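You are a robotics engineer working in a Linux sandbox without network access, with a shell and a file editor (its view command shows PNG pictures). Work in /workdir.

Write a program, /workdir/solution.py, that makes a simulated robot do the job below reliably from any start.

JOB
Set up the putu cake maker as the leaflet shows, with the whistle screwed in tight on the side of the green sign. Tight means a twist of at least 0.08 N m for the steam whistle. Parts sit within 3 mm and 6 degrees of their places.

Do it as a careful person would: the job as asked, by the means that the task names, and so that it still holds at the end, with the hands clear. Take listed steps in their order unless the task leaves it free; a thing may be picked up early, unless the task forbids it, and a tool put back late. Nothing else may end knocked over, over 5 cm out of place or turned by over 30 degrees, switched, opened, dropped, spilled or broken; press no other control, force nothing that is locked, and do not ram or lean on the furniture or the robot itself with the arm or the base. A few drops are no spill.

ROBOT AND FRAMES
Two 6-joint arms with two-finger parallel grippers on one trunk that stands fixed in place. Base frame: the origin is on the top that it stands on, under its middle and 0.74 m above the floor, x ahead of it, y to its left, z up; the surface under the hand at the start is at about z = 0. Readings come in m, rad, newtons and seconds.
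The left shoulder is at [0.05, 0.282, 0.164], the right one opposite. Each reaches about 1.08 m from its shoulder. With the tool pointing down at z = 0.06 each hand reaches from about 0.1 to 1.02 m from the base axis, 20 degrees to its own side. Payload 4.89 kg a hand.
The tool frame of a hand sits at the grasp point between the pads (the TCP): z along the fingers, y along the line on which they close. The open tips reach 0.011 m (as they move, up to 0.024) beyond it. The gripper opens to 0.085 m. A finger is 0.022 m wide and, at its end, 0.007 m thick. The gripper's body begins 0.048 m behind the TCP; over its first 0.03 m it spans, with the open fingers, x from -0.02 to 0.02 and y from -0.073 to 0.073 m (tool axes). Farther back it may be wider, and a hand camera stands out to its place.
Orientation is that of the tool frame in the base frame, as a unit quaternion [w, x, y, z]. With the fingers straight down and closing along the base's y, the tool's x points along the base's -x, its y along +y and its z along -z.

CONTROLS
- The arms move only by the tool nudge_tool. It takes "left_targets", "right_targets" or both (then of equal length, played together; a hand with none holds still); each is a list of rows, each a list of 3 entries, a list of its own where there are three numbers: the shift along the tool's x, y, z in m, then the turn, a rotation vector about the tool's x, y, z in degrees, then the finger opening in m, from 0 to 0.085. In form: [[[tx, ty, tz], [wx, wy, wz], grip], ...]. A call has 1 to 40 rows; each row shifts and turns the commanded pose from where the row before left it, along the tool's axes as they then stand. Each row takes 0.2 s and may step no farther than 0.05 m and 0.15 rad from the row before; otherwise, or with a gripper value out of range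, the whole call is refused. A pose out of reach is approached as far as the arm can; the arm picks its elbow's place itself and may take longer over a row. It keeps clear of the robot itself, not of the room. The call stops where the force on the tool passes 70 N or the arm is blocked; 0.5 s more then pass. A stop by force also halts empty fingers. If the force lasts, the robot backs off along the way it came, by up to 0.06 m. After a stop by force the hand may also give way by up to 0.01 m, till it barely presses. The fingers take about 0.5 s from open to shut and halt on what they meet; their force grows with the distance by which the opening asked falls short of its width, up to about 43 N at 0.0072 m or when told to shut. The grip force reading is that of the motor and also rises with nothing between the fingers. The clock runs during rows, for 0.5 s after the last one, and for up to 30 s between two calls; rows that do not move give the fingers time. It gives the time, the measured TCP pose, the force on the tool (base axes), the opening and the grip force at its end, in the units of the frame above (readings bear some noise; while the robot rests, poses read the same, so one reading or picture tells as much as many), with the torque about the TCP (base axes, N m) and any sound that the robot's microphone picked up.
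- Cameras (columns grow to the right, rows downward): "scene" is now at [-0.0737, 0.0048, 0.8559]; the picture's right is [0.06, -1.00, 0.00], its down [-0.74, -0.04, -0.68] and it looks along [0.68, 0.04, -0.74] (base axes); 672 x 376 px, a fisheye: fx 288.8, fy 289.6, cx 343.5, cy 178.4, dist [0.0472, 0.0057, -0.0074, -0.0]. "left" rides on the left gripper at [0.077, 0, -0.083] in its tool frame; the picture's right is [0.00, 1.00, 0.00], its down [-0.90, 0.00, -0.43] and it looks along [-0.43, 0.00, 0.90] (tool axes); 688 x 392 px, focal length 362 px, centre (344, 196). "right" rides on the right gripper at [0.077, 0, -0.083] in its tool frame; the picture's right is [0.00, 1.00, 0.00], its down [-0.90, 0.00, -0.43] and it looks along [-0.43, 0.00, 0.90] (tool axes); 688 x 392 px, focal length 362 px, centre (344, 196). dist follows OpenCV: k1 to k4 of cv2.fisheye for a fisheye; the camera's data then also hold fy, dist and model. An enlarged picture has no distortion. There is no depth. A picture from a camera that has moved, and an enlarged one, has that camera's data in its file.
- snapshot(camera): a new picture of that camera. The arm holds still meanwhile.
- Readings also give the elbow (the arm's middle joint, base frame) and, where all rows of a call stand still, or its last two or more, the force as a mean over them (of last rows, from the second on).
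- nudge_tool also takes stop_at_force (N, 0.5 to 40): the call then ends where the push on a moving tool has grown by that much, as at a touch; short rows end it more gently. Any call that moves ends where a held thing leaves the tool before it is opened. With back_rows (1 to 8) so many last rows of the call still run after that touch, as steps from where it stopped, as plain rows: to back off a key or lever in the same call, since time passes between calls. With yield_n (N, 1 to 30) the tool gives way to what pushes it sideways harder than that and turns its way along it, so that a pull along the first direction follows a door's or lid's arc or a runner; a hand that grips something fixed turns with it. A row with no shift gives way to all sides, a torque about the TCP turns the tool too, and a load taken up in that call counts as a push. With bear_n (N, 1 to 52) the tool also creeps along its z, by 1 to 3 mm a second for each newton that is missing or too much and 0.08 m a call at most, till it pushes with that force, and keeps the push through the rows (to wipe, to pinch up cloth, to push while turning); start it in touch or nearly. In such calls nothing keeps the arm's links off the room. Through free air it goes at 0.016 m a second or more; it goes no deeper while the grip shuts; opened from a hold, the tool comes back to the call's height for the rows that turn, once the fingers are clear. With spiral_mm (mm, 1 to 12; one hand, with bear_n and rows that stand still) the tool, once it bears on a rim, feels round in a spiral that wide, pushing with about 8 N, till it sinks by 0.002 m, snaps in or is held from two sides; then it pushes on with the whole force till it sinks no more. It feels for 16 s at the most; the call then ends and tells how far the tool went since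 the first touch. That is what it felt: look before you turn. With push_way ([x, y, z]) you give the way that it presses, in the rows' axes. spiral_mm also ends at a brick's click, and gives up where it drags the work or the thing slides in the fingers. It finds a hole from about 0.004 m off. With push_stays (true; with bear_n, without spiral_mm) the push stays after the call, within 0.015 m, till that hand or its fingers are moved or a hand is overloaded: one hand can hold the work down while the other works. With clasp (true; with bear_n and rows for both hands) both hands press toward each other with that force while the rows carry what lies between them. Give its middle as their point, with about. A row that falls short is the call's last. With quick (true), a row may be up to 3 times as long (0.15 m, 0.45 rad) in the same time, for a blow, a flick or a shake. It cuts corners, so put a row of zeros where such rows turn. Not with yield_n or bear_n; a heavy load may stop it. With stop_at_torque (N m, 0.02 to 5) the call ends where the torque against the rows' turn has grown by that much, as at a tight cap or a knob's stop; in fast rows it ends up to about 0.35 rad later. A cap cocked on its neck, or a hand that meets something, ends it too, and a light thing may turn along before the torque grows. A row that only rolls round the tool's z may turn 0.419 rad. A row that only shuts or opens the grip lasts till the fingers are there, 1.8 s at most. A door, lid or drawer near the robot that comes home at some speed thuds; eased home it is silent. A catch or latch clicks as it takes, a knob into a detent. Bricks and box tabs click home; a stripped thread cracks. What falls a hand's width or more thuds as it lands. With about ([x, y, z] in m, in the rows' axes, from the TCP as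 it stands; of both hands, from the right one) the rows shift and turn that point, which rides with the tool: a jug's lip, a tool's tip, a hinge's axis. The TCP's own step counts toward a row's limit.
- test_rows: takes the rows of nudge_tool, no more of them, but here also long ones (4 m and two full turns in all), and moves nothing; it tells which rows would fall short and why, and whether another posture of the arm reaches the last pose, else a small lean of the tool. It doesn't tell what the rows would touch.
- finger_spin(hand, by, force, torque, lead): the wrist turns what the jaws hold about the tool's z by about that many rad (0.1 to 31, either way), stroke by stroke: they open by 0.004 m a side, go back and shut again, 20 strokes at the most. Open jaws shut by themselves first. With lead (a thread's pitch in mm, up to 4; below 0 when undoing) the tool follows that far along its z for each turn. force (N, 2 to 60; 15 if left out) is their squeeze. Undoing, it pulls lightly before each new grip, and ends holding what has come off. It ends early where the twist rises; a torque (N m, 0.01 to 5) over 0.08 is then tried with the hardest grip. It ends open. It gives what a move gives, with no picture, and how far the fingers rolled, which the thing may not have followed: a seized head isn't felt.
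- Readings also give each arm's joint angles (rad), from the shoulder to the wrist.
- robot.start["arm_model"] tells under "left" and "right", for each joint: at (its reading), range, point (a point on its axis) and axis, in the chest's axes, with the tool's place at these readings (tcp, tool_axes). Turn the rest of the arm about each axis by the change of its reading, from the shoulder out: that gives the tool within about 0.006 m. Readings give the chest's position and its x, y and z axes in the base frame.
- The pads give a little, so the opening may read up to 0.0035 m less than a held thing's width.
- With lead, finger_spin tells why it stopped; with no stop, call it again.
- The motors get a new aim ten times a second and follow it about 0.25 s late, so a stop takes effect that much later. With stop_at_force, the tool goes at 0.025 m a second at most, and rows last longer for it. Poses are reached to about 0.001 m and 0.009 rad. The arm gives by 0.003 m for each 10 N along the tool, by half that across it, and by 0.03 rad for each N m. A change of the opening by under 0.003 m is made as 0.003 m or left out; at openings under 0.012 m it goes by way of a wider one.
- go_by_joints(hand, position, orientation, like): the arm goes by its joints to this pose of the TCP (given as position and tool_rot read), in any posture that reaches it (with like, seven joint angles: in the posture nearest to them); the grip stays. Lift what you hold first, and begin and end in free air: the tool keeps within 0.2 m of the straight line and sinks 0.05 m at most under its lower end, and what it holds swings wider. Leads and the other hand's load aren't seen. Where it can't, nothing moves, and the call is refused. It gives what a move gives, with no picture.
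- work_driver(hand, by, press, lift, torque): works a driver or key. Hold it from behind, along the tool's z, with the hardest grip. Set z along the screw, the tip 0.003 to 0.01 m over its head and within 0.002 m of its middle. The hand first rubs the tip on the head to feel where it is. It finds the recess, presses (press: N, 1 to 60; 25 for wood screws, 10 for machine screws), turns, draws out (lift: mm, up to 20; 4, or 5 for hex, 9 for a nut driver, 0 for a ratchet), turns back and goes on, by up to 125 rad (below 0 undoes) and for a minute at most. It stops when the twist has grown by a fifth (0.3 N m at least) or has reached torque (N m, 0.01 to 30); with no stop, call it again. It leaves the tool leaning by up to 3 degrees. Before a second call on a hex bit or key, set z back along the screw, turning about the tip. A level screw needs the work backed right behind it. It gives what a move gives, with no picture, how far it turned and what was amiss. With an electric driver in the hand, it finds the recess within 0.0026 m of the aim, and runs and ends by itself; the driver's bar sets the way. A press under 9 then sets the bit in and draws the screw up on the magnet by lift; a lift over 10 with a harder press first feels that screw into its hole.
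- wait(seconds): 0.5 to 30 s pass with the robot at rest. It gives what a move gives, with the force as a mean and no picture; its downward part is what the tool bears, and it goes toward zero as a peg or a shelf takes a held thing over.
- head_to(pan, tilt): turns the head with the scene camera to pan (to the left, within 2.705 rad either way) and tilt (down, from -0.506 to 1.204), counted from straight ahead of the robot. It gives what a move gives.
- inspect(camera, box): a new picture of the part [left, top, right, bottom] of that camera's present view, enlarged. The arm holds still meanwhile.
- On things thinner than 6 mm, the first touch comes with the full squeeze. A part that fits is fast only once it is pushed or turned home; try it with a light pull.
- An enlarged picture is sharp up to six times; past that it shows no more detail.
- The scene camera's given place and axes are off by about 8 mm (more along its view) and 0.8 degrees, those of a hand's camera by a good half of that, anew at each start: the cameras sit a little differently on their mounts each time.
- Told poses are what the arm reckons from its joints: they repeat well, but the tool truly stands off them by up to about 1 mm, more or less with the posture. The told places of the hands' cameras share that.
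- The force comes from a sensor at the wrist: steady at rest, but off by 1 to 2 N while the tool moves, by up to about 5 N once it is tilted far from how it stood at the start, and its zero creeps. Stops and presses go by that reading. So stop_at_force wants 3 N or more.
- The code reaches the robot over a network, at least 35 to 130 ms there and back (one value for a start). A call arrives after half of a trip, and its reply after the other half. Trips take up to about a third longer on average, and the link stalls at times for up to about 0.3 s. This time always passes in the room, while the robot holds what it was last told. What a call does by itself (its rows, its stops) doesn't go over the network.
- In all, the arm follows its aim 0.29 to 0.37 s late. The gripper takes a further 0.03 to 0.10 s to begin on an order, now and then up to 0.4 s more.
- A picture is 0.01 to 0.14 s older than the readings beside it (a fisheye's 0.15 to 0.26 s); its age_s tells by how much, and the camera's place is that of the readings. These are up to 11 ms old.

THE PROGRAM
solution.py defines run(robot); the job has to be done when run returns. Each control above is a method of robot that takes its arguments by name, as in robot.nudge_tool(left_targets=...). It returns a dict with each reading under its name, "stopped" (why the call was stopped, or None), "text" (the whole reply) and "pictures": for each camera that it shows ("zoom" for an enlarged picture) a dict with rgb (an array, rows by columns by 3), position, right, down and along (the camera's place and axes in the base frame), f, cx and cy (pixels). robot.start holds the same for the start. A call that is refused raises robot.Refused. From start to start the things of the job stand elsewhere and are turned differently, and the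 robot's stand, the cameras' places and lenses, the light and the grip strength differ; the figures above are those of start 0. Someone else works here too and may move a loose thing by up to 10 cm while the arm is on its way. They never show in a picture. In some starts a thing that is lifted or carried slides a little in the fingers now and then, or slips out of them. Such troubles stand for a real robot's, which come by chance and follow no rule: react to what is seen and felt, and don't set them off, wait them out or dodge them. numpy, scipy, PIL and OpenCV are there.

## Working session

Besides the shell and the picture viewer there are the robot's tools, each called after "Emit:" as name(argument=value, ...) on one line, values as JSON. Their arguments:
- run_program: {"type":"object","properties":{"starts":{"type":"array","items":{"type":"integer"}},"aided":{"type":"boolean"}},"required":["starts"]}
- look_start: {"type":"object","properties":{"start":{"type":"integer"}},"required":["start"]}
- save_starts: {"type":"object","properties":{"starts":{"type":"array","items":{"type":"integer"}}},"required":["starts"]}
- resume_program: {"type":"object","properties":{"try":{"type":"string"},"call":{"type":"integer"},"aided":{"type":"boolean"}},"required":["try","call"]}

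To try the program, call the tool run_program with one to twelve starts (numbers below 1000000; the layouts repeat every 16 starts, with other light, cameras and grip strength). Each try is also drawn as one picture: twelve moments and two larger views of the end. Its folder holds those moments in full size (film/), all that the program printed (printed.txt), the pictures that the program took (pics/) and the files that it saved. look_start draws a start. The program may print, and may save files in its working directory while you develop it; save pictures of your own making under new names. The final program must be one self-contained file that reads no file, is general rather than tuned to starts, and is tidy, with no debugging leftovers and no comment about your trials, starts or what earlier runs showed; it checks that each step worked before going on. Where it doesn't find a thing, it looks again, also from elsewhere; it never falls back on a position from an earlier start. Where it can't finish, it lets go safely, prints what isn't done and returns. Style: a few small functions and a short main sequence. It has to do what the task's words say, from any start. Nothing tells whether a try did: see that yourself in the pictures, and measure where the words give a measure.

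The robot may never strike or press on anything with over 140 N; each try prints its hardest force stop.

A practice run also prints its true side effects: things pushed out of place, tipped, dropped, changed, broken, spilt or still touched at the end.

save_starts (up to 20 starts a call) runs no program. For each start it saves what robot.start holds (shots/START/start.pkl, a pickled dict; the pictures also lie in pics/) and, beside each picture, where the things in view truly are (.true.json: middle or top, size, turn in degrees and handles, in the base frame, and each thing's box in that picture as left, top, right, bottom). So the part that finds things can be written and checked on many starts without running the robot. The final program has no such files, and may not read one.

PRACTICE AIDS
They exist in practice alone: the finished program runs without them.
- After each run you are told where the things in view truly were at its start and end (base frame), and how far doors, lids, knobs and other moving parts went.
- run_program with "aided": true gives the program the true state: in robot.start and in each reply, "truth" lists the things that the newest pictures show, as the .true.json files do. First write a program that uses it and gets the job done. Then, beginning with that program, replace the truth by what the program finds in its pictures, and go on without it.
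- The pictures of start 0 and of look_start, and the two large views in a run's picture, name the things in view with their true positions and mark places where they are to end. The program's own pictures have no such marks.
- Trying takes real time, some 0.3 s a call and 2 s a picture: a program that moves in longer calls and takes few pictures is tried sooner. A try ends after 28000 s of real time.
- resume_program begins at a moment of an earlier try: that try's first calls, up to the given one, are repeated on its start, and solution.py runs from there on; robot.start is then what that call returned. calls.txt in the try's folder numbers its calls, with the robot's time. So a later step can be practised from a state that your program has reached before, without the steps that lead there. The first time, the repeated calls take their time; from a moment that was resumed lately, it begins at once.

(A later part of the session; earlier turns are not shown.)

View /workdir/v/a.png

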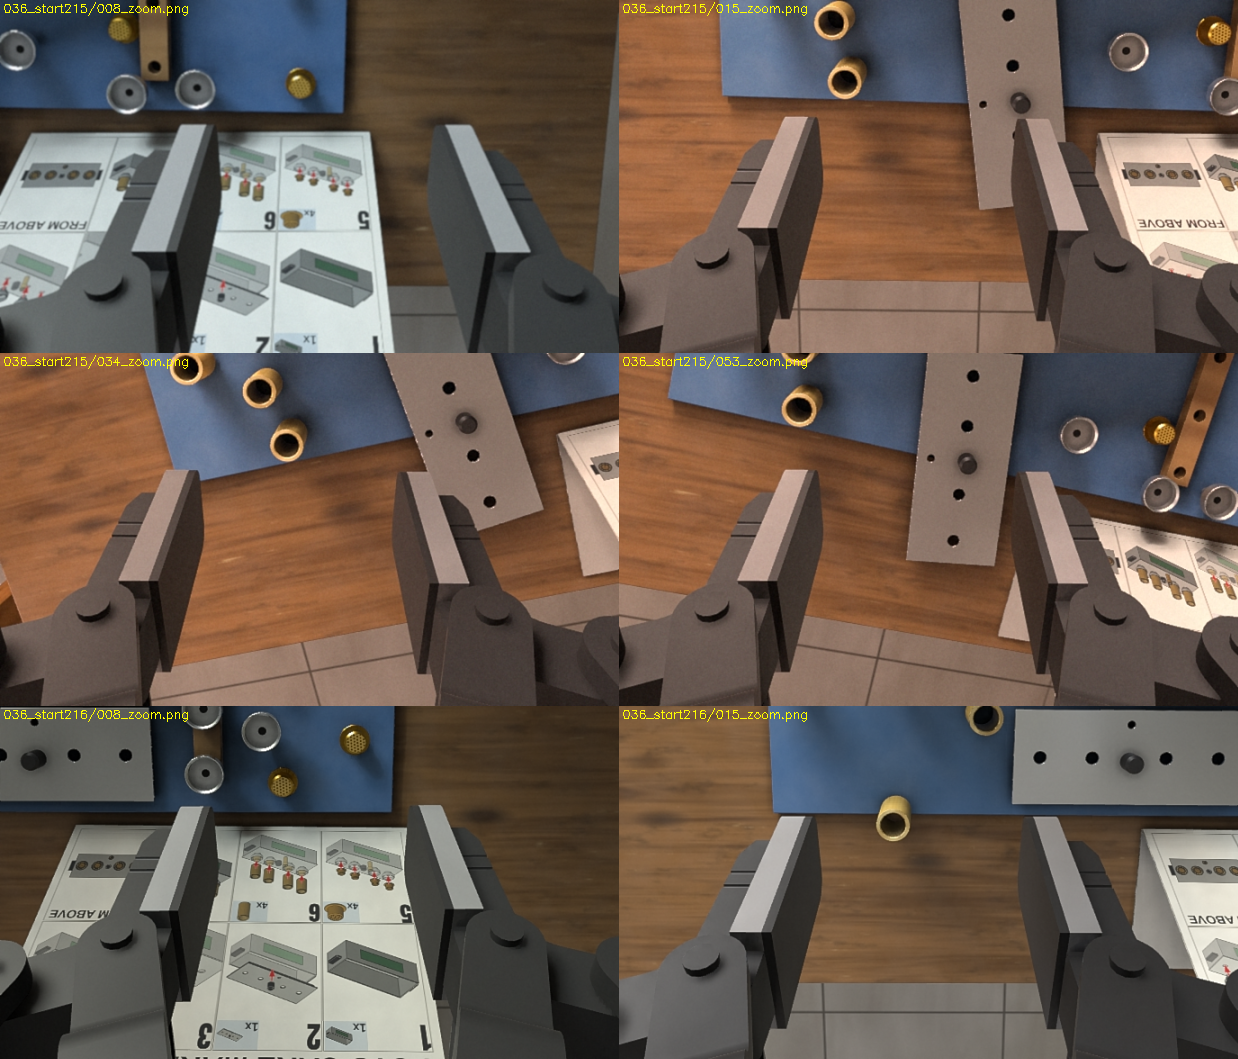

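```bash
cd /workdir && cat src/a_geometry.py src/b_shapes.py
```

```text
"""Sets up the putu cake maker: lid, whistle, four nozzles, four strainers, four moulds.

Things are found by fitting the outlines of their known shapes to the hand cameras' pictures.
Lengths are in m, except in the drawings of the shapes, which are in mm. Poses are 4 x 4 matrices.
"""
from contextlib import suppress
from copy import copy
from dataclasses import dataclass
from functools import cached_property, lru_cache, partial
from heapq import heapify, heappop, heappush
from itertools import chain, islice, product

import cv2
import numpy as np
from scipy.spatial import ConvexHull
from scipy.spatial.transform import Rotation

MM, DEG = 0.001, np.pi / 180
X, Y, Z = np.eye(3)
norm, inverse = np.linalg.norm, np.linalg.inv


class Trouble(Exception):
    """A step didn't work."""


class Defeat(Exception):
    """The job can't be finished."""


# ---------------------------------------------------------------- geometry

def unit(v):
    return np.asarray(v, float) / max(norm(v), 1e-12)


def pose(at=(0, 0, 0), turn=(0, 0, 0)):
    """The pose with this place and this rotation vector."""
    T = np.eye(4)
    T[:3, :3], T[:3, 3] = cv2.Rodrigues(np.array(turn, float))[0], at
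    return T


def spins(count):
    """Equal turns about z, all the way round."""
    return np.array([pose(turn=2 * np.pi * k / count * Z) for k in range(count)])


def carried(T, points):
    return np.asarray(points) @ T[:3, :3].T + T[:3, 3]


def shifted(T, by):
    return pose(by) @ T


def turned(T, turn, about):
    """T after a turn (a rotation vector in the base frame) about a point."""
    return pose(about, turn) @ pose(-np.asarray(about)) @ T


def turn_of(T):
    return Rotation.from_matrix(T[..., :3, :3]).as_rotvec()


def apart(A, B):
    """The distance and the angle between poses."""
    return norm(A[..., :3, 3] - B[..., :3, 3], axis=-1), norm(turn_of(inverse(A) @ B), axis=-1)


def angle(a, b):
    return np.arccos(np.clip(unit(a) @ unit(b), -1, 1))


def lean(a, b):
    """The shortest turn that takes direction a to direction b."""
    axis = np.cross(a, b)
    return (unit(axis) if norm(axis) > 1e-9 else X) * angle(a, b)


def level(bearing):
    return np.array([np.cos(bearing), np.sin(bearing), 0])


def heading(v):
    return np.arctan2(v[..., 1], v[..., 0])


def grid(*axes):
    return np.stack(np.meshgrid(*axes, indexing="ij"), -1).reshape(-1, len(axes)).astype(float)


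def nearest_on_rays(eye, points, places):
    """For each ray from a point to the eye and each place: how far along it and how far off the place lies."""
    rays = (eye - points) / norm(eye - points, axis=1, keepdims=True)
    offsets = places - points[:, None]
    along = np.clip((offsets * rays[:, None]).sum(-1), 0, norm(eye - points, axis=1, keepdims=True))
    return along, norm(offsets - along[..., None] * rays[:, None], axis=-1)


def by_cost(costs, surcharge):
    """Yields the index and the whole cost of each option, cheapest first.

    Surcharges are worked out only as far as needed."""
    queue = [(cost, k, False) for k, cost in enumerate(costs) if cost < np.inf]
    heapify(queue)
    while queue:
        cost, k, final = heappop(queue)
        if final:
            yield k, cost
        elif (more := surcharge(k)) < np.inf:
            heappush(queue, (cost + more, k, True))


# ---------------------------------------------------------------- shapes

def line(a, b, spacing):
    """An edge, drawn in mm: points on a straight line, and the stretch of the line that each stands for."""
    a, b = np.asarray(a, float), np.asarray(b, float)
    count = max(1, round(norm(b - a) / spacing))
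    return (a + np.outer((np.arange(count) + 0.5) / count, b - a)) * MM, np.tile(b - a, (count, 1)) * MM / count


def ring(radius, z, x=0, y=0):
    """An edge, drawn in mm: points on a level circle, and the stretch of the circle that each stands for."""
    out = np.array([level(a) for a in np.linspace(0, 2 * np.pi, int(10 + 1.8 * radius), endpoint=False)])
    return (radius * out + [x, y, z]) * MM, np.cross(Z, out) * 2 * np.pi * radius * MM / len(out)


def rings(*pairs):
    return [ring(radius, z) for radius, z in pairs]


def loop(corners, spacing):
    return [line(a, b, spacing) for a, b in zip(corners, np.roll(corners, 1, 0))]


def rectangle(xs, ys, z, spacing):
    return loop(grid(xs, ys, [z])[[0, 1, 3, 2]], spacing)


class Block:
    """A convex solid, given by its corners (mm)."""

    def __init__(self, corners, spacing=12):
        corners = np.array(corners, float)
        self.planes = np.unique(ConvexHull(corners * MM).equations.round(7), axis=0)
        points = MM * grid(*[np.linspace(a, b, int((b - a) / spacing) + 2)
                             for a, b in zip(corners.min(0), corners.max(0))])
        self.skin = np.r_[corners * MM, points[np.abs(self.distance(points)) < 0.15 * spacing * MM]]

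    def heights(self, points):
        return points @ self.planes[:, :3].T + self.planes[:, 3]

    def distance(self, points):
        return self.heights(points).max(-1)

    def hides(self, eye, points):
        near, far = self.heights(eye) + 0.3 * MM, self.heights(points) + 0.3 * MM
        crossing = near / np.where(near == far, 1e-9, near - far)
        enters = np.where(near > 0, np.where(far < 0, crossing, 1), 0).max(1)
        return enters < np.where((near <= 0) & (far > 0), crossing, 1).min(1)

    def flanks(self, eye):
        return []


class Box(Block):
    """A block with square corners, given by its ranges in x, y and z (mm)."""

    def __init__(self, xs, ys, zs, spacing=12):
        super().__init__(grid(xs, ys, zs), spacing)

    def distance(self, points):
        heights = self.heights(points)
        return norm(np.maximum(heights, 0), axis=-1) + np.minimum(heights.max(-1), 0)


class Turned:
    """A round solid, given by the (radius, height) corners of its section (mm)."""
    CELL, PAD = 0.25, 8

    def __init__(self, *section):
        section = np.array(section, float)
        self.walls = list(zip(section, np.roll(section, -1, 0)))
        self.skin = np.concatenate([ring(r, z)[0][::2] for r, z in section])
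        self.middle = (section[:, 1].min() + section[:, 1].max()) / 2 * MM * Z
        self.radius = norm(self.skin - self.middle, axis=1).max()
        self.origin = np.array([0, section[:, 1].min() - self.PAD])
        cells = np.round((section - self.origin) / self.CELL).astype(np.int32)
        solid = np.zeros(cells.max(0)[::-1] + int(self.PAD / self.CELL), np.uint8)
        cv2.fillPoly(solid, [cells], 1)
        outside, inside = (cv2.distanceTransform(m, cv2.DIST_L2, 0) for m in (1 - solid, solid))
        self.table = outside - np.maximum(inside - 1, 0)

    def distance(self, points):
        flat = np.stack([np.hypot(points[..., 0], points[..., 1]), points[..., 2]], -1)
        cell = (flat / MM - self.origin) / self.CELL
        near = np.clip(np.round(cell), 0, np.array(self.table.shape[::-1]) - 1).astype(int)
        beyond = np.maximum(norm(cell - near, axis=-1) - 1, 0)
        return (self.table[near[..., 1], near[..., 0]] + beyond) * self.CELL * MM

    def hides(self, eye, points):
        along, off = nearest_on_rays(eye, points, self.middle[None])
        hidden = off[:, 0] < self.radius
        starts, along = points[hidden], along[hidden]
        first = np.maximum(along - self.radius, 0.8 * MM)
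        steps = first + (along + self.radius - first) * np.linspace(0, 1, 24) ** 1.5
        rays = (eye - starts) / norm(eye - starts, axis=1, keepdims=True)
        hidden[hidden] = self.distance(starts[:, None] + steps[..., None] * rays[:, None]).min(1) < -0.1 * MM
        return hidden

    def flanks(self, eye):
        """The straight lines along which the walls turn away from the eye."""
        lines = []
        for (r0, z0), (r1, z1) in self.walls:
            if z1 - z0 > 4 and r0 > 0:
                cosine = (r0 + (r1 - r0) * (eye[2] / MM - z0) / (z1 - z0)) / max(norm(eye[:2]) / MM, 1e-6)
                for side in (-1, 1) if abs(cosine) < 1 else ():
                    out = level(heading(eye) + side * np.arccos(cosine))
                    lines.append(line(r0 * out + z0 * Z, r1 * out + z1 * Z, 2))
        return lines


class Rods:
    """Rods with round ends, each given by two points and a radius (m), as chains of balls."""

    def __init__(self, *rods):
        chains = [np.linspace([*a, r], [*b, r], int(1.5 * norm(np.subtract(a, b)) / r) + 2) for a, b, r in rods]
        self.centres, self.radii = np.concatenate(chains)[:, :3], np.concatenate(chains)[:, 3]

    @property
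    def skin(self):
        return np.concatenate([self.centres + np.outer(self.radii, way) for way in (X, Y, Z, -X, -Y, -Z)])

    def distance(self, points):
        return (norm(points[..., None, :] - self.centres, axis=-1) - self.radii).min(-1)

    def hides(self, eye, points):
        return (nearest_on_rays(eye, points, self.centres)[1] < self.radii).any(1)


class Moved:
    """A solid, shifted (m)."""

    def __init__(self, solid, by):
        self.solid, self.by, self.skin = solid, by, solid.skin + by

    def distance(self, points):
        return self.solid.distance(points - self.by)

    def hides(self, eye, points):
        return self.solid.hides(eye - self.by, points - self.by)

    def flanks(self, eye):
        return [(points + self.by, along) for points, along in self.solid.flanks(eye - self.by)]


# Tints are ranges of the logarithm of red over blue.
BLUE, GREY, BAMBOO, BRASS, MIXED = (-4, -0.25), (-0.25, 0.28), (0.2, 0.95), (0.55, 4), (-4, 4)
FOUND = 0.35


class Shape:
    """Solids, the edges on them that show in a picture, and their tint."""

    def __init__(self, name, solids, edges=(), tint=GREY):
        self.name, self.solids, self.edges, self.tint = name, solids, list(edges), tint
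        self.skin = np.concatenate([solid.skin for solid in solids])
        self.middle = (self.skin.min(0) + self.skin.max(0)) / 2
        self.radius = norm(self.skin - self.middle, axis=1).max()
        self.core = self.middle + 0.85 * (np.random.default_rng(0).choice(self.skin, 40) - self.middle)


@dataclass(eq=False)
class Thing:
    """A shape at a pose. The score tells how well it fitted the pictures."""
    shape: Shape
    pose: np.ndarray
    score: float = 0.0

    @property
    def middle(self):
        return carried(self.pose, self.shape.middle)

    @property
    def axis(self):
        return self.pose[:3, 2]

    @property
    def skin(self):
        return carried(self.pose, self.shape.skin)

    @property
    def credible(self):
        """Whether it fitted well enough. A lying whistle has only faint edges across it, so it needs less."""
        return self.score > (0.22 if self.shape is WHISTLE and self.axis[2] < 0.3 else FOUND)

    def local(self, points):
        return (points - self.pose[:3, 3]) @ self.pose[:3, :3]

    def distance(self, points):
        local = self.local(points)
        return np.min([solid.distance(local) for solid in self.shape.solids], 0)

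    def hides(self, eye, points):
        hidden = nearest_on_rays(eye, points, self.middle[None])[1][:, 0] < self.shape.radius + MM
        if hidden.any():
            eye, points = self.local(eye), self.local(points[hidden])
            hidden[hidden] = np.any([solid.hides(eye, points) for solid in self.shape.solids], 0)
        return hidden

    def outline(self, eye):
        """Points on the edges that face the eye, and their stretches."""
        edges = self.shape.edges + [f for solid in self.shape.solids for f in solid.flanks(self.local(eye))]
        points, along = (np.concatenate(column) for column in zip(*edges))
        points, along = carried(self.pose, points), along @ self.pose[:3, :3].T
        seen = ~self.hides(eye, points)
        return points[seen], along[seen]


def lathed(name, tint, section, edges):
    return Shape(name, [Turned(*section)], rings(*edges), tint)


# The lid's origin is the middle of its top face and the boiler's the middle of its rim.
# The whistle's hole and the green sign are on their side of -y. The other origins lie at the foot.
HOLES, WHISTLE_HOLE, KNOB = (-106, -44, 44, 106), -40, 4
LID = Shape("lid", [Box((-137, 137), (-57, 57), (-3, 0)), Box((-131, 131), (-51, 51), (-13, -3)),
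                    Moved(Turned((0, 0), (11, 0), (11, 19), (8, 22), (0, 22)), KNOB * MM * Y)],
            rectangle((-137, 137), (-57, 57), 0, 7) + [ring(8, 0, x) for x in HOLES]
            + [ring(5, 0, 0, WHISTLE_HOLE), ring(11, 0, 0, KNOB), ring(11, 19, 0, KNOB)])
BOILER = Shape("boiler", [solid for s in (-1, 1) for solid in (
    Box((-135, 135), (52 * s, 55 * s), (-75, 0)), Box((132 * s, 135 * s), (-55, 55), (-75, 0)),
    Box((135 * s, 153 * s), (-25, 25), (-26, -14)))] + [Box((-135, 135), (-55, 55), (-75, -72), 30)],
    rectangle((-135, 135), (-55, 55), 0, 10) + rectangle((-132, 132), (-52, 52), 0, 10)
    + rectangle((-135, 135), (-55, 55), -72, 14) + [line((x, y, -70), (x, y, -4), 10)
                                                    for x, y in grid((-135, 135), (-55, 55))])
NOZZLE = lathed("nozzle", GREY,
                [(0, 0), (5.5, 0), (7.5, 2), (7.5, 14), (14, 14), (14, 17), (22.5, 28.5), (22.5, 39),
                 (21.5, 39), (19.5, 37), (19.5, 28), (0, 28)],
                [(5.5, 0), (7.5, 2), (14, 14), (22.5, 28.5), (22.5, 39), (19.5, 37), (19.5, 28), (5, 28)])
STRAINER = lathed("strainer", BRASS, [(0, 0), (18.5, 0), (18.5, 2), (13.5, 2), (13.5, 20), (11.5, 22), (0, 22)],
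                  [(12, 0), (18.5, 0), (18.5, 2), (13.5, 2), (13.5, 20), (11.5, 22)])
MOULD = lathed("mould", BAMBOO, [(14, 0), (18.4, 0), (19, 0.6), (19, 59.4), (18.4, 60), (14, 60)],
               [(14, 0), (19, 0.6), (19, 59.4), (14, 60)])
WHISTLE = lathed("whistle", BRASS,
                 [(0, 0), (4.5, 0), (4.5, 9), (8, 9), (8, 39), (8.5, 39), (9.5, 40), (9.5, 54), (8.5, 55),
                  (8, 55), (8, 57), (6, 59), (0, 59)],
                 [(4.5, 0), (8, 9), (9.5, 40), (9.5, 54), (8, 57), (6, 59), (4, 59)])
PLATE = Box((-430, 430), (-170, 170), (0, 12), 40)
BOARD = Shape("board", [PLATE, Box((-221, -189), (-131, 131), (0, 28)), Box((294, 326), (-56, -24), (0, 28))],
              rectangle((-430, 430), (-170, 170), 12, 30) + rectangle((-221, -189), (-131, 131), 28, 12)
              + rectangle((294, 326), (-56, -24), 28, 8) + [ring(8.5, 28, -205, y) for y in (-114, -38, 38, 114)], BLUE)
LEAFLET = Shape("leaflet", [Block([(x, y, z) for x in (-210, 210) for y, z in ((-97, 0), (68, 266), (97, 0))], 40)],
                loop(np.array([(-210, -97, 0), (210, -97, 0), (210, 68, 266), (-210, 68, 266)]), 14))
TABLE = Thing(Shape("table", [Box((-100, 740), (-760, 620), (-100, 0), 400)]), pose())
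MAST = Thing(Shape("mast", [Rods((0 * Z, 0.9 * Z, 0.04)), Box((-50, 85), (-35, 35), (0, 110), 30)]), pose())
PARTS = WHISTLE, NOZZLE, STRAINER, MOULD
# Tilts in degrees: of parts that lie flat, at which parts are looked for, and at which they may be put down.
LYING = {WHISTLE: 87, NOZZLE: 61, STRAINER: 105, MOULD: 90}
TILTS = {WHISTLE: (0, 87, 110), NOZZLE: (0, 22, 42, 61, 180), STRAINER: (0, 35, 105, 180), MOULD: (0, 90)}
RESTS = {WHISTLE: (0, 87), NOZZLE: (0, 61, 100), STRAINER: (0, 35, 105), MOULD: (0, 90), LID: (0,)}


def assembled(seats):
    """The shape of the closed boiler with parts in these seats, in the lid's frame."""
    solids, edges = LID.solids + [Moved(solid, -3 * MM * Z) for solid in BOILER.solids], list(LID.edges)
    for seat in seats:
        solids += [Moved(solid, seat.place) for solid in seat.shape.solids]
        edges += [(points + seat.place, along) for points, along in seat.shape.edges]
    return Shape("maker", solids, edges, MIXED)


def tip(opening):
    """How far the finger tips reach beyond the TCP."""
    return np.sqrt((57.5 * MM) ** 2 - (opening / 2 - 5.5 * MM) ** 2) - 33 * MM


def on_fingers(opening, *drawings):
    """Each drawing on both fingers. It is drawn with y outward from the pad's face and z from its tip."""
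    origin = np.array([0, opening / 2, tip(opening)]) / MM
    return [(origin + points) * [1, s, 1] for points in drawings for s in (-1, 1)]


def pads(opening):
    corners = [(s * x, y, z) for s in (-1, 1) for y in (0, 6.7) for x, z in ((8, 0), (11, -3), (11, -37.4))]
    edges = [[(10.9, y, -36), (10.9, y, -6)] for y in (0, 1.55, 6.65)] + [
        [(-10.9, 0, -36), (-10.9, 0, -6)], [(10, 2, -2), (10, 6, -2)], [(10.9, 0.5, -37.4), (10.9, 6, -37.4)],
        [(-7, 0, -0.1), (7, 0, -0.1)], [(-9, 0, -37.4), (9, 0, -37.4)], [(-2, 1.55, -37.4), (9, 1.55, -37.4)]]
    return Shape("pads", [Block(c, 5) for c in on_fingers(opening, corners)],
                 [line(a, b, 1) for a, b in on_fingers(opening, *edges)])


@lru_cache(maxsize=None)
def hand(opening):
    """The gripper and its camera, in the tool frame."""
    back = [(x, y, z) for x in (-8, 8) for y, z in ((6, -7), (11, -7), (15, -13), (18, -40), (6, -40))]
    links = [(x, y, z) for x in (-20, 20) for y, z in ((1, -39), (17, -37), (32, -47), (32, -60), (1, -60))]
    return Shape("hand", pads(opening).solids + [Block(c, 8) for c in on_fingers(opening, back, links)]
                 + [Box((-20, 20), (-70, 70), (-100, -48)), Box((-38, 38), (-38, 38), (-150, -78), 20),
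                    Box((38, 104), (-28, 28), (-130, -72), 15)])
```

```bash
cd /workdir && cat src/e_bench.py src/f_survey.py; cat dev.py; grep -n "warmth\|tint\|colours\|glare" src/*.py
```

```text
# ---------------------------------------------------------------- moving among things

def between(a, b, wide=0.04):
    """The gap between two things, as long as it isn't wide."""
    gaps = [wide]
    if norm(a.middle - b.middle) < a.shape.radius + b.shape.radius + wide:
        for skin, other in (a.skin, b), (b.skin, a):
            near = skin[norm(skin - other.middle, axis=1) < other.shape.radius + wide]
            gaps.append(other.distance(near).min(initial=wide))
    return min(gaps)


def clearance(arm, obstacles, opening, load, tool):
    """How far the arm stays clear with its tool at this pose; below zero where it can't be."""
    links, roll = arm.posture(tool)
    if links is None or abs(roll) > 2.95:
        return -1
    burden, obstacles = arm.burden(tool, opening, load), obstacles + [MAST, TABLE]
    gap = 20 * (min((t.distance(links.centres) - links.radii).min() for t in obstacles + burden[1:]) - 6 * MM)
    return gap if gap < 0 else min(gap, *(between(a, b) for a in burden for b in obstacles))


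class Bench:
    """The things on the table, as last seen, and the two arms among them."""
    ATTITUDES = np.array([pose(turn=tilt * DEG * way[:3, 0]) @ spin @ DOWN for tilt in (0, 25, 50)
                          for way in spins(8 if tilt else 1) for spin in spins(8)])

    def __init__(self, robot):
        self.arms = [Arm(robot, "left"), Arm(robot, "right")]
        self.things, self.maker, self.filled, self.troubles = [], None, [], (Trouble, robot.Refused, ValueError)
        self.mishaps, self.dice, self.dead_ends = 0, np.random.default_rng(0), []

    def varied(self, costs):
        """The costs, jumbled after mishaps so that the next try goes another way."""
        return costs + 0.4 * self.mishaps * self.dice.random(len(costs))

    def doubt(self, arm, tool):
        """A cost for how often the arm has found no way to a posture like this."""
        wrists = [carried(goal, -0.24 * Z) for other, goal in self.dead_ends if other is arm]
        count = sum(norm((carried(tool, -0.28 * Z) - wrist)[:2]) < 0.05 for wrist in wrists)
        return 3 * count if count < 2 else np.inf

    def all(self, *shapes):
        return [thing for thing in self.things if thing.shape in shapes]

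    def set_filled(self, seats):
        """Takes note of which seats on the lid hold their parts."""
        self.filled, self.maker.shape = seats, assembled(seats)

    def holder(self):
        return next((arm for arm in self.arms if arm.load), None)

    def other(self, arm):
        return self.arms[arm is self.arms[0]]

    def without(self, thing):
        return [other for other in self.things if other is not thing]

    def on_board(self, but):
        """The other things, with only the stands of the board."""
        stands = Shape("stands", BOARD.solids[1:])
        return [Thing(stands, thing.pose) if thing.shape is BOARD else thing for thing in self.without(but)]

    def obstacles(self, arm, but=None):
        """What the arm has to keep clear of once the other arm is at home."""
        other = self.other(arm)
        return self.without(but) + other.body(other.home, 0.02)

    def routes(self, arm, goal):
        """Ways to the goal, in legs: up, across and down."""
        low = [min(t.skin[:, 2].min() for t in arm.burden(T, arm.opening, arm.load)) for T in (arm.tool, goal)]
        direct = [0] if norm((goal - arm.tool)[:2, 3]) < 0.03 else []
        for hub, height in product((None, 0.3, 0.45), direct + [0.11, 0.15, 0.2, 0.25, 0.31]):
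            first, last = (shifted(T, max(height - z, 0) * Z) for T, z in zip((arm.tool, goal), low))
            via = [shifted(DOWN, [hub, (first[1, 3] + last[1, 3]) / 2, max(first[2, 3], last[2, 3])])] if hub else []
            yield [(arm.tool, first), (first, *via, last), (last, goal)]

    def travel(self, arm, goal):
        """Takes the arm to the goal by the first route that is clear. The other arm makes way."""
        other = self.other(arm)
        if goal is not arm.home:
            self.park(other)
        gap = partial(clearance, arm, self.things + other.body(other.tool), max(arm.width, arm.opening), arm.load)
        ends = [(end, max(min(gap(end), 15 * MM) - 3 * MM, least))
                for end, least in ((arm.tool, -2), (goal, -2 if goal is arm.home else MM))]

        def clear(tool):
            """Near its ends, the route may come as close to things as they do."""
            return gap(tool) > min(20 * MM, *(need + 0.15 * norm((tool - end)[:2, 3]) for end, need in ends))

        for route in self.routes(arm, goal):
            legs = [arm.glide(*leg) for leg in route]
            path = [T for leg in legs for T in leg + leg[-1:] * (len(leg) > 1)]
            if all(map(clear, path)) and arm.reaches(path):
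                return arm.follow(path)
        self.dead_ends.append((arm, goal))
        raise Trouble(f"the {arm.side} arm has no clear way")

    def reaches(self, arm, goal):
        """Whether the robot lets the arm go straight on to the goal."""
        reached = arm.reaches(arm.glide(arm.tool, goal))
        self.dead_ends += [] if reached else [(arm, goal)]
        return reached

    def park(self, arm):
        if apart(arm.tool, arm.home)[0] > 0.02:
            self.travel(arm, arm.home)

    def face(self, point, distance, side=Z):
        """Brings a camera to look at the point from about that side. Returns its arm."""
        options, costs = list(product(self.arms, self.ATTITUDES)), []
        obstacles = {arm: self.obstacles(arm) for arm in self.arms}
        for k, (arm, attitude) in enumerate(options):
            camera = attitude @ arm.mount
            tool = shifted(attitude, point - carried(camera, distance * Z))
            options[k] = arm, tool
            effort = 0.4 * apart(tool, DOWN)[1] + arm.strain(tool) + bool(arm.load)
            costs.append(3 * angle(-camera[:3, 2], side) + effort)

        def surcharge(k):
            arm, tool = options[k]
            if clearance(arm, obstacles[arm], OPEN, arm.load, tool) < 0.03:
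                return np.inf
            covers = [t for t in obstacles[arm] + arm.body(tool)[1:] + [MAST] if t.distance(point) > 15 * MM]
            eye, near = (tool @ arm.mount)[:3, 3], point + 0.04 * around(1, 1) + 0.04 * unit(side)
            return 6 * np.any([thing.hides(eye, near) for thing in covers], 0).mean()

        for k, _ in islice(by_cost(self.varied(np.array(costs)), surcharge), 6):
            with suppress(Trouble):
                self.travel(*options[k])
                return options[k][0]
        raise Trouble("no camera gets a view")

    def picture(self, arm, about=None, size=None):
        other = self.other(arm)
        return arm.picture(about, size).among(other.body(other.tool))


# ---------------------------------------------------------------- finding things

ASLANT = Z - 0.6 * X
SPOTS = np.insert([(0.2, -0.15), (0.38, 0.22), (0.38, -0.4), (0.42, -0.1), (0.2, 0.2), (0.22, -0.42), (0.55, -0.4),
                   (0.4, 0.45), (0.1, -0.05), (0.4, -0.62)], 2, 0, 1)
# How high a large thing's origin is, how it may be turned (degrees), and its range in x and in y.
WHERE = {BOARD: ([0], range(-105, -74), (0.2, 0.5), (-0.4, 0.2)),
         LEAFLET: ([0], range(-110, -69, 2), (0.5, 0.8), (-0.5, 0.5)),
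         LID: ([0.024], range(0, 180, 4), (0.05, 0.65), (-0.55, 0.4)),
         BOILER: ([0.087], range(0, 180, 4), (0.05, 0.6), (-0.55, 0.4))}


def find_large(bench, views, shape, heights, yaws, xs, ys):
    """Finds a large thing that stands about level. Adds views from elsewhere as long as it doesn't show."""
    middle, give = [np.mean(xs), np.mean(ys), heights[0]], np.array([1, 1, 1 if heights[0] else 0.01])
    others = [thing for thing in bench.things if thing.shape is not shape]
    guesses = [Thing(shape, pose(middle, yaw * DEG * Z)) for yaw in yaws]
    shifts = grid(np.arange(*xs, 8 * MM), np.arange(*ys, 8 * MM), heights) - middle
    for spot in SPOTS[:7]:
        if len(views) > 1:
            thing = search([view.besides(others) for view in views], guesses, shifts, 8 * MM,
                           12 * MM * give, 0.05 * give[[2, 2, 0]], 8)
            if thing.score > FOUND:
                return thing
        views.append(bench.picture(bench.face(spot, 0.55)))
    raise Trouble(f"the {shape.name} isn't in sight")


def find_again(bench, view, thing):
    """Finds a large thing that has been moved or has fallen."""
    (x, y, z), yaw, views = thing.pose[:3, 3], heading(thing.pose[:3, 0]) / DEG, [view]
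    heights, turn = ([0.024, 0.06, 0.097], 90) if thing.shape is LID else ([z], 24)
    thing.pose = find_large(bench, views, thing.shape, heights, yaw + np.arange(-turn, turn, 4),
                            (x - 0.14, x + 0.14), (y - 0.14, y + 0.14)).pose
    if thing.shape is LID:
        turn_to_hole(views, thing)


def turn_to_hole(views, lid):
    """Gives the lid the one of its two turns that has the whistle's hole where the pictures show a dark spot."""
    def darkness(turn):
        rim, middle = (carried(turn, ring(radius, 0, 0, WHISTLE_HOLE)[0]) for radius in (9, 2))
        return sum(np.log((np.median(view.colours(rim)) + 8) / (np.median(view.colours(middle)) + 8))
                   for view in views if view.shows(rim).all())
    lid.pose = max(lid.pose @ spins(2), key=darkness)


def turn_to_sign(bench):
    """Looks at the boiler's long walls till the green sign shows, and gives it the turn that agrees."""
    boiler, wall = bench.maker, grid(np.arange(-75, 76, 3), [-55], np.arange(-52, -20, 2)) * MM
    for slope in (0.6, 0.6, 1.0, 1.0):
        sign = carried(boiler.pose, wall)
        arm = bench.face(sign.mean(0), 0.35, Z - slope * boiler.pose[:3, 1])
        view = bench.picture(arm).among(bench.things)
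        red, green, blue = view.colours(sign)[view.shows(sign)].T
        if np.sum(green > 1.15 * np.maximum(red, blue) + 3) > 0.2 * len(green) + 30:
            return
        boiler.pose = boiler.pose @ pose(turn=np.pi * Z)
    raise Trouble("the green sign isn't in sight")


def levelled(thing):
    """The thing's pose if it stood level on the board."""
    return pose([*thing.pose[:2, 3], 12 * MM - thing.shape.skin[:, 2].min()], heading(thing.pose[:3, 0]) * Z)


def sight(bench, views, least=0.8 * FOUND):
    """Fits the maker's pose anew."""
    maker, step = bench.maker, 1.5 * MM
    poses = [levelled(maker) @ pose(turn=yaw * DEG * Z) for yaw in (0, -2, 2, -4, 4)] + [maker.pose]
    fit = track([view.among(bench.without(maker)) for view in views], [Thing(maker.shape, T) for T in poses],
                around(15 * MM, step), step, np.array([4, 4, 1]) * MM, np.array([0.004, 0.004, 0.03]))
    if fit.score < least:
        raise Trouble(f"the {maker.shape.name} is no longer where it was")
    maker.pose = fit.pose


def measure(bench, boiler):
    """Fits the boiler's pose closely, as the lid will hide it."""
    arm = bench.face(boiler.pose[:3, 3], 0.3)
    sight(bench, [bench.picture(arm, carried(boiler.pose, x * X), 0.16) for x in (-0.08, 0.08)], 0.5)


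def gone(bench, view, thing):
    """Whether the view shows the thing's place without the thing."""
    view = view.among(bench.without(thing))
    return view.outline(thing)[2] == 1 and not refine([view], thing, 2 * MM, 2 * MM, 0.03).credible


def settled(view, part, things):
    """A fallen part rests on the table, the board or the lid. That tells its distance best, and its tilt if flat."""
    error = LYING.get(part.shape, 360) * DEG - angle(part.axis, Z)
    flat, ray = abs(error) < 8 * DEG, view.eye - part.middle
    lying = Thing(part.shape, turned(part.pose, flat * error * unit(np.cross(Z, part.axis)), part.middle))
    foot = part.middle if flat else min(part.skin, key=lambda point: point[2])
    tops = [12 * MM] + [thing.pose[2, 3] for thing in things if LID.solids[0] in thing.shape.solids]
    floor = max([z for z in tops for t in things if t.distance(np.r_[foot[:2], z - MM]) < 0], default=0)
    sunk = floor - lying.skin[:, 2].min()
    if part.axis[2] < 0.7 and -4 * MM < sunk < 15 * MM:
        return Thing(part.shape, shifted(lying.pose, sunk * ray / ray[2]), part.score)
    return part


def scan(bench, spot, side=Z):
    """Looks down at a spot and brings up to date which small parts lie around it."""
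    arm = bench.face(spot, 0.48, side)
    whole, tried = bench.picture(arm), []
    feet = np.array([arm.base for arm in bench.arms] + [MAST.middle])

    def within(place, reach):
        off_robot = place[0] > 0.02 and norm((place - feet)[:, :2], axis=1).min() > 0.105
        return off_robot and norm((place - spot)[:2]) < reach

    for part in bench.all(*PARTS):
        if within(part.middle, 0.25) and gone(bench, whole, part):
            if not recheck(bench, bench.picture(arm, part.middle, 0.14), part):
                bench.things.remove(part)
    while len(tried) < 16:
        fresh = [place for place in whole.besides(bench.things).strange_places()
                 if within(place, 0.3) and all(norm(place - old) > 0.025 for old in tried)]
        if not fresh:
            return
        tried.append(fresh[0])
        view = bench.picture(arm, fresh[0] + 0.02 * unit(whole.eye - fresh[0]), 0.14)
        part = settled(view, identify(view.besides(bench.things), fresh[0]), bench.things)
        solid = [thing for thing in bench.things if thing.shape is not BOARD or part.axis[2] < 0.9]
        free = all(between(part, t) > (-4 if t.shape in PARTS or part.score < FOUND else -9) * MM for t in solid)
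        if part.credible and within(part.middle, 0.35) and free:
            bench.things.append(part)


def look_again(bench, spot):
    """Brings up to date what is known of all things around a spot."""
    view = bench.picture(bench.face(spot, 0.48))
    for thing in [bench.maker, *bench.all(LID)]:
        if gone(bench, view, thing):
            find_again(bench, view, thing)
    scan(bench, spot)


def survey(bench):
    """Finds everything on the table."""
    bench.things, views = [], [bench.picture(arm) for arm in bench.arms]
    views.append(bench.picture(bench.face(SPOTS[0], 0.55)))
    for shape, where in WHERE.items():
        bench.things.append(find_large(bench, views, shape, *where))
    board, _, lid, boiler = bench.things
    turn_to_hole(views, lid)
    for x in (0.28, 0, -0.28):
        with suppress(Trouble):
            scan(bench, carried(board.pose, [x, 0.03, 0]))
    bench.maker = boiler


def recheck(bench, view, thing, reach=15 * MM, likely=()):
    """Fits the thing's pose anew, starting also from other likely poses. Returns whether it is still about there.

    The boiler is too long to show whole from near, so a poorer fit tells that it is there."""
    others, step = bench.without(thing), max(2 * MM, thing.shape.radius / 60)
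    guesses, turn = [Thing(thing.shape, T) for T in (*likely, thing.pose)], 0.1 if thing.shape in PARTS else 0.02
    fit = track([view.among(others)], guesses, around(reach, step), step, 4 * MM, turn)
    if thing.shape in PARTS and fit.score < 0.45:
        place = view.on_level(view.pixels(thing.middle), thing.skin[:, 2].min())
        fit = best([polish(view.among(others), fit), identify(view.besides(others), place, [thing.shape], 0.03)])
    thing.pose, thing.score = (settled(view, fit, others) if fit.credible else thing).pose, fit.score
    return fit.credible or (thing.shape is BOILER and fit.score > 0.22)
import glob,pickle,time
for _f in sorted(glob.glob('/workdir/src/[a-y]*.py')): exec(compile(open(_f).read(),_f,'exec'))
from dat import load
from mont import mont
exec(open('/workdir/draw.py').read())
MOUNT0=np.eye(4); _a=unit([-0.431,0,0.902]); MOUNT0[:3,:3]=np.c_[Y,np.cross(_a,Y),_a]; MOUNT0[:3,3]=[0.077,0,-0.083]
def told(p): return pose(p['position'],turn_of(np.c_[p['right'],p['down'],p['along']]))
BA=pickle.load(open('/workdir/ba.pkl','rb')); TM=pickle.load(open('/workdir/tm.pkl','rb'))
class Fake:
    Refused=RuntimeError
    def __init__(s,start): s.start=pickle.load(open(f'/workdir/shots/{start}/start.pkl','rb'))
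FAKE=Fake(0)
def dview(s,d):
    a=Arm(FAKE,d['side']); a.tool=told(d['pic'])@inverse(TM[s,d['side']]); a.width=d['w']; p=d['pic']
    covers=[Thing(Shape("fingers",a.body(a.tool)[0].shape.solids[:6]),a.tool)]+a.body(a.tool)[1:]
    return View(p['rgb'],a.tool@MOUNT0@BA[s,d['side']],p['f'],(p['cx']-.5,p['cy']-.5),covers)
def truthpose(t):
    if 'lid' in t['name']: return Thing(LID,pose(np.array(t['centre'])-[0,0,0.0045],Z*t['yaw']*DEG))
    if t['name']=='putu boiler': return Thing(BOILER,pose(np.array(t['centre'])+[0,0,0.0375],Z*t['yaw']*DEG))
    if 'board' in t['name']: return Thing(BOARD,pose(np.array(t['centre'])*[1,1,0],Z*t['yaw']*DEG))
    if 'leaflet' in t['name']: return Thing(LEAFLET,pose(np.array(t['centre'])*[1,1,0],Z*t['yaw']*DEG))
    for s in PARTS:
        if s.name in t['name']: return Thing(s,pose(np.array(t['centre'])-s.middle))
SH={s.name:s for s in (LID,BOILER,BOARD,LEAFLET)+PARTS}
def unpack(p): return Thing(assembled([Seat(SH[n],pl,0,0,None,None) for n,pl in p[3]]) if p[0]=='maker' else SH[p[0]],p[1],p[2])
def logview(e):
    a=Arm(FAKE,e['side']); a.tool=e['tool']; a.width=e['width']; a.load=unpack(e['load']) if e['load'] else None
    o=Arm(FAKE,'left' if e['side']=='right' else 'right'); o.tool,o.width=e['other']
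    whole,*rest=a.body(a.tool)
    covers=[Thing(Shape("fingers",whole.shape.solids[:6]),a.tool)]+rest+o.body(o.tool)
    return View(cv2.imdecode(e['png'],1)[:,:,::-1].copy(),e['camera'],e['f'],e['centre'],covers)
def getlog(run): return pickle.load(open(glob.glob(f'/workdir/runs/{run}*/log.pkl')[0],'rb'))
src/b_shapes.py:153:    """Solids, the edges on them that show in a picture, and their tint."""
src/b_shapes.py:155:    def __init__(self, name, solids, edges=(), tint=GREY):
src/b_shapes.py:156:        self.name, self.solids, self.edges, self.tint = name, solids, list(edges), tint
src/b_shapes.py:210:def lathed(name, tint, section, edges):
src/b_shapes.py:211:    return Shape(name, [Turned(*section)], rings(*edges), tint)
src/c_view.py:12:    """How steeply the colours change in this direction, and how much that is like an edge (0 to 1)."""
src/c_view.py:27:        self.warmth = np.log((smooth[..., 0] + 8) / (smooth[..., 2] + 8))
src/c_view.py:28:        self.glare = smooth[..., 0] > 248
src/c_view.py:71:    def colours(self, points):
src/c_view.py:109:    def tinted(self, tint):
src/c_view.py:110:        """Where the picture has this tint, or is too bright to tell."""
src/c_view.py:111:        return np.float32((self.warmth > tint[0]) & (self.warmth < tint[1]) | self.glare)
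src/c_view.py:123:        """Roughly how well the thing's outline and tint fit, for each of these shifts."""
src/c_view.py:127:        tinted = self.tinted(thing.shape.tint)[self.cells(carried(thing.pose, thing.shape.core[:16]), shifts)]
src/c_view.py:128:        return self.wide_edge_maps[(maps, *self.cells(points, shifts))].mean(1) * np.minimum(tinted.mean(1) / 0.6, 1)
src/c_view.py:156:    It scores less if little of it is in view, or if it has the wrong tint."""
src/c_view.py:157:    found, whole, tinted, most = np.zeros(1), 5, [np.zeros(1)], 0
src/c_view.py:167:            tinted.append(sample(view.tinted(thing.shape.tint), view.pixels(core))[view.shows(core)])
src/c_view.py:168:    score = np.min(found / whole) * most * min(1, np.concatenate(tinted).mean() / 0.45)
src/f_survey.py:45:        return sum(np.log((np.median(view.colours(rim)) + 8) / (np.median(view.colours(middle)) + 8))
src/f_survey.py:57:        red, green, blue = view.colours(sign)[view.shows(sign)].T
```

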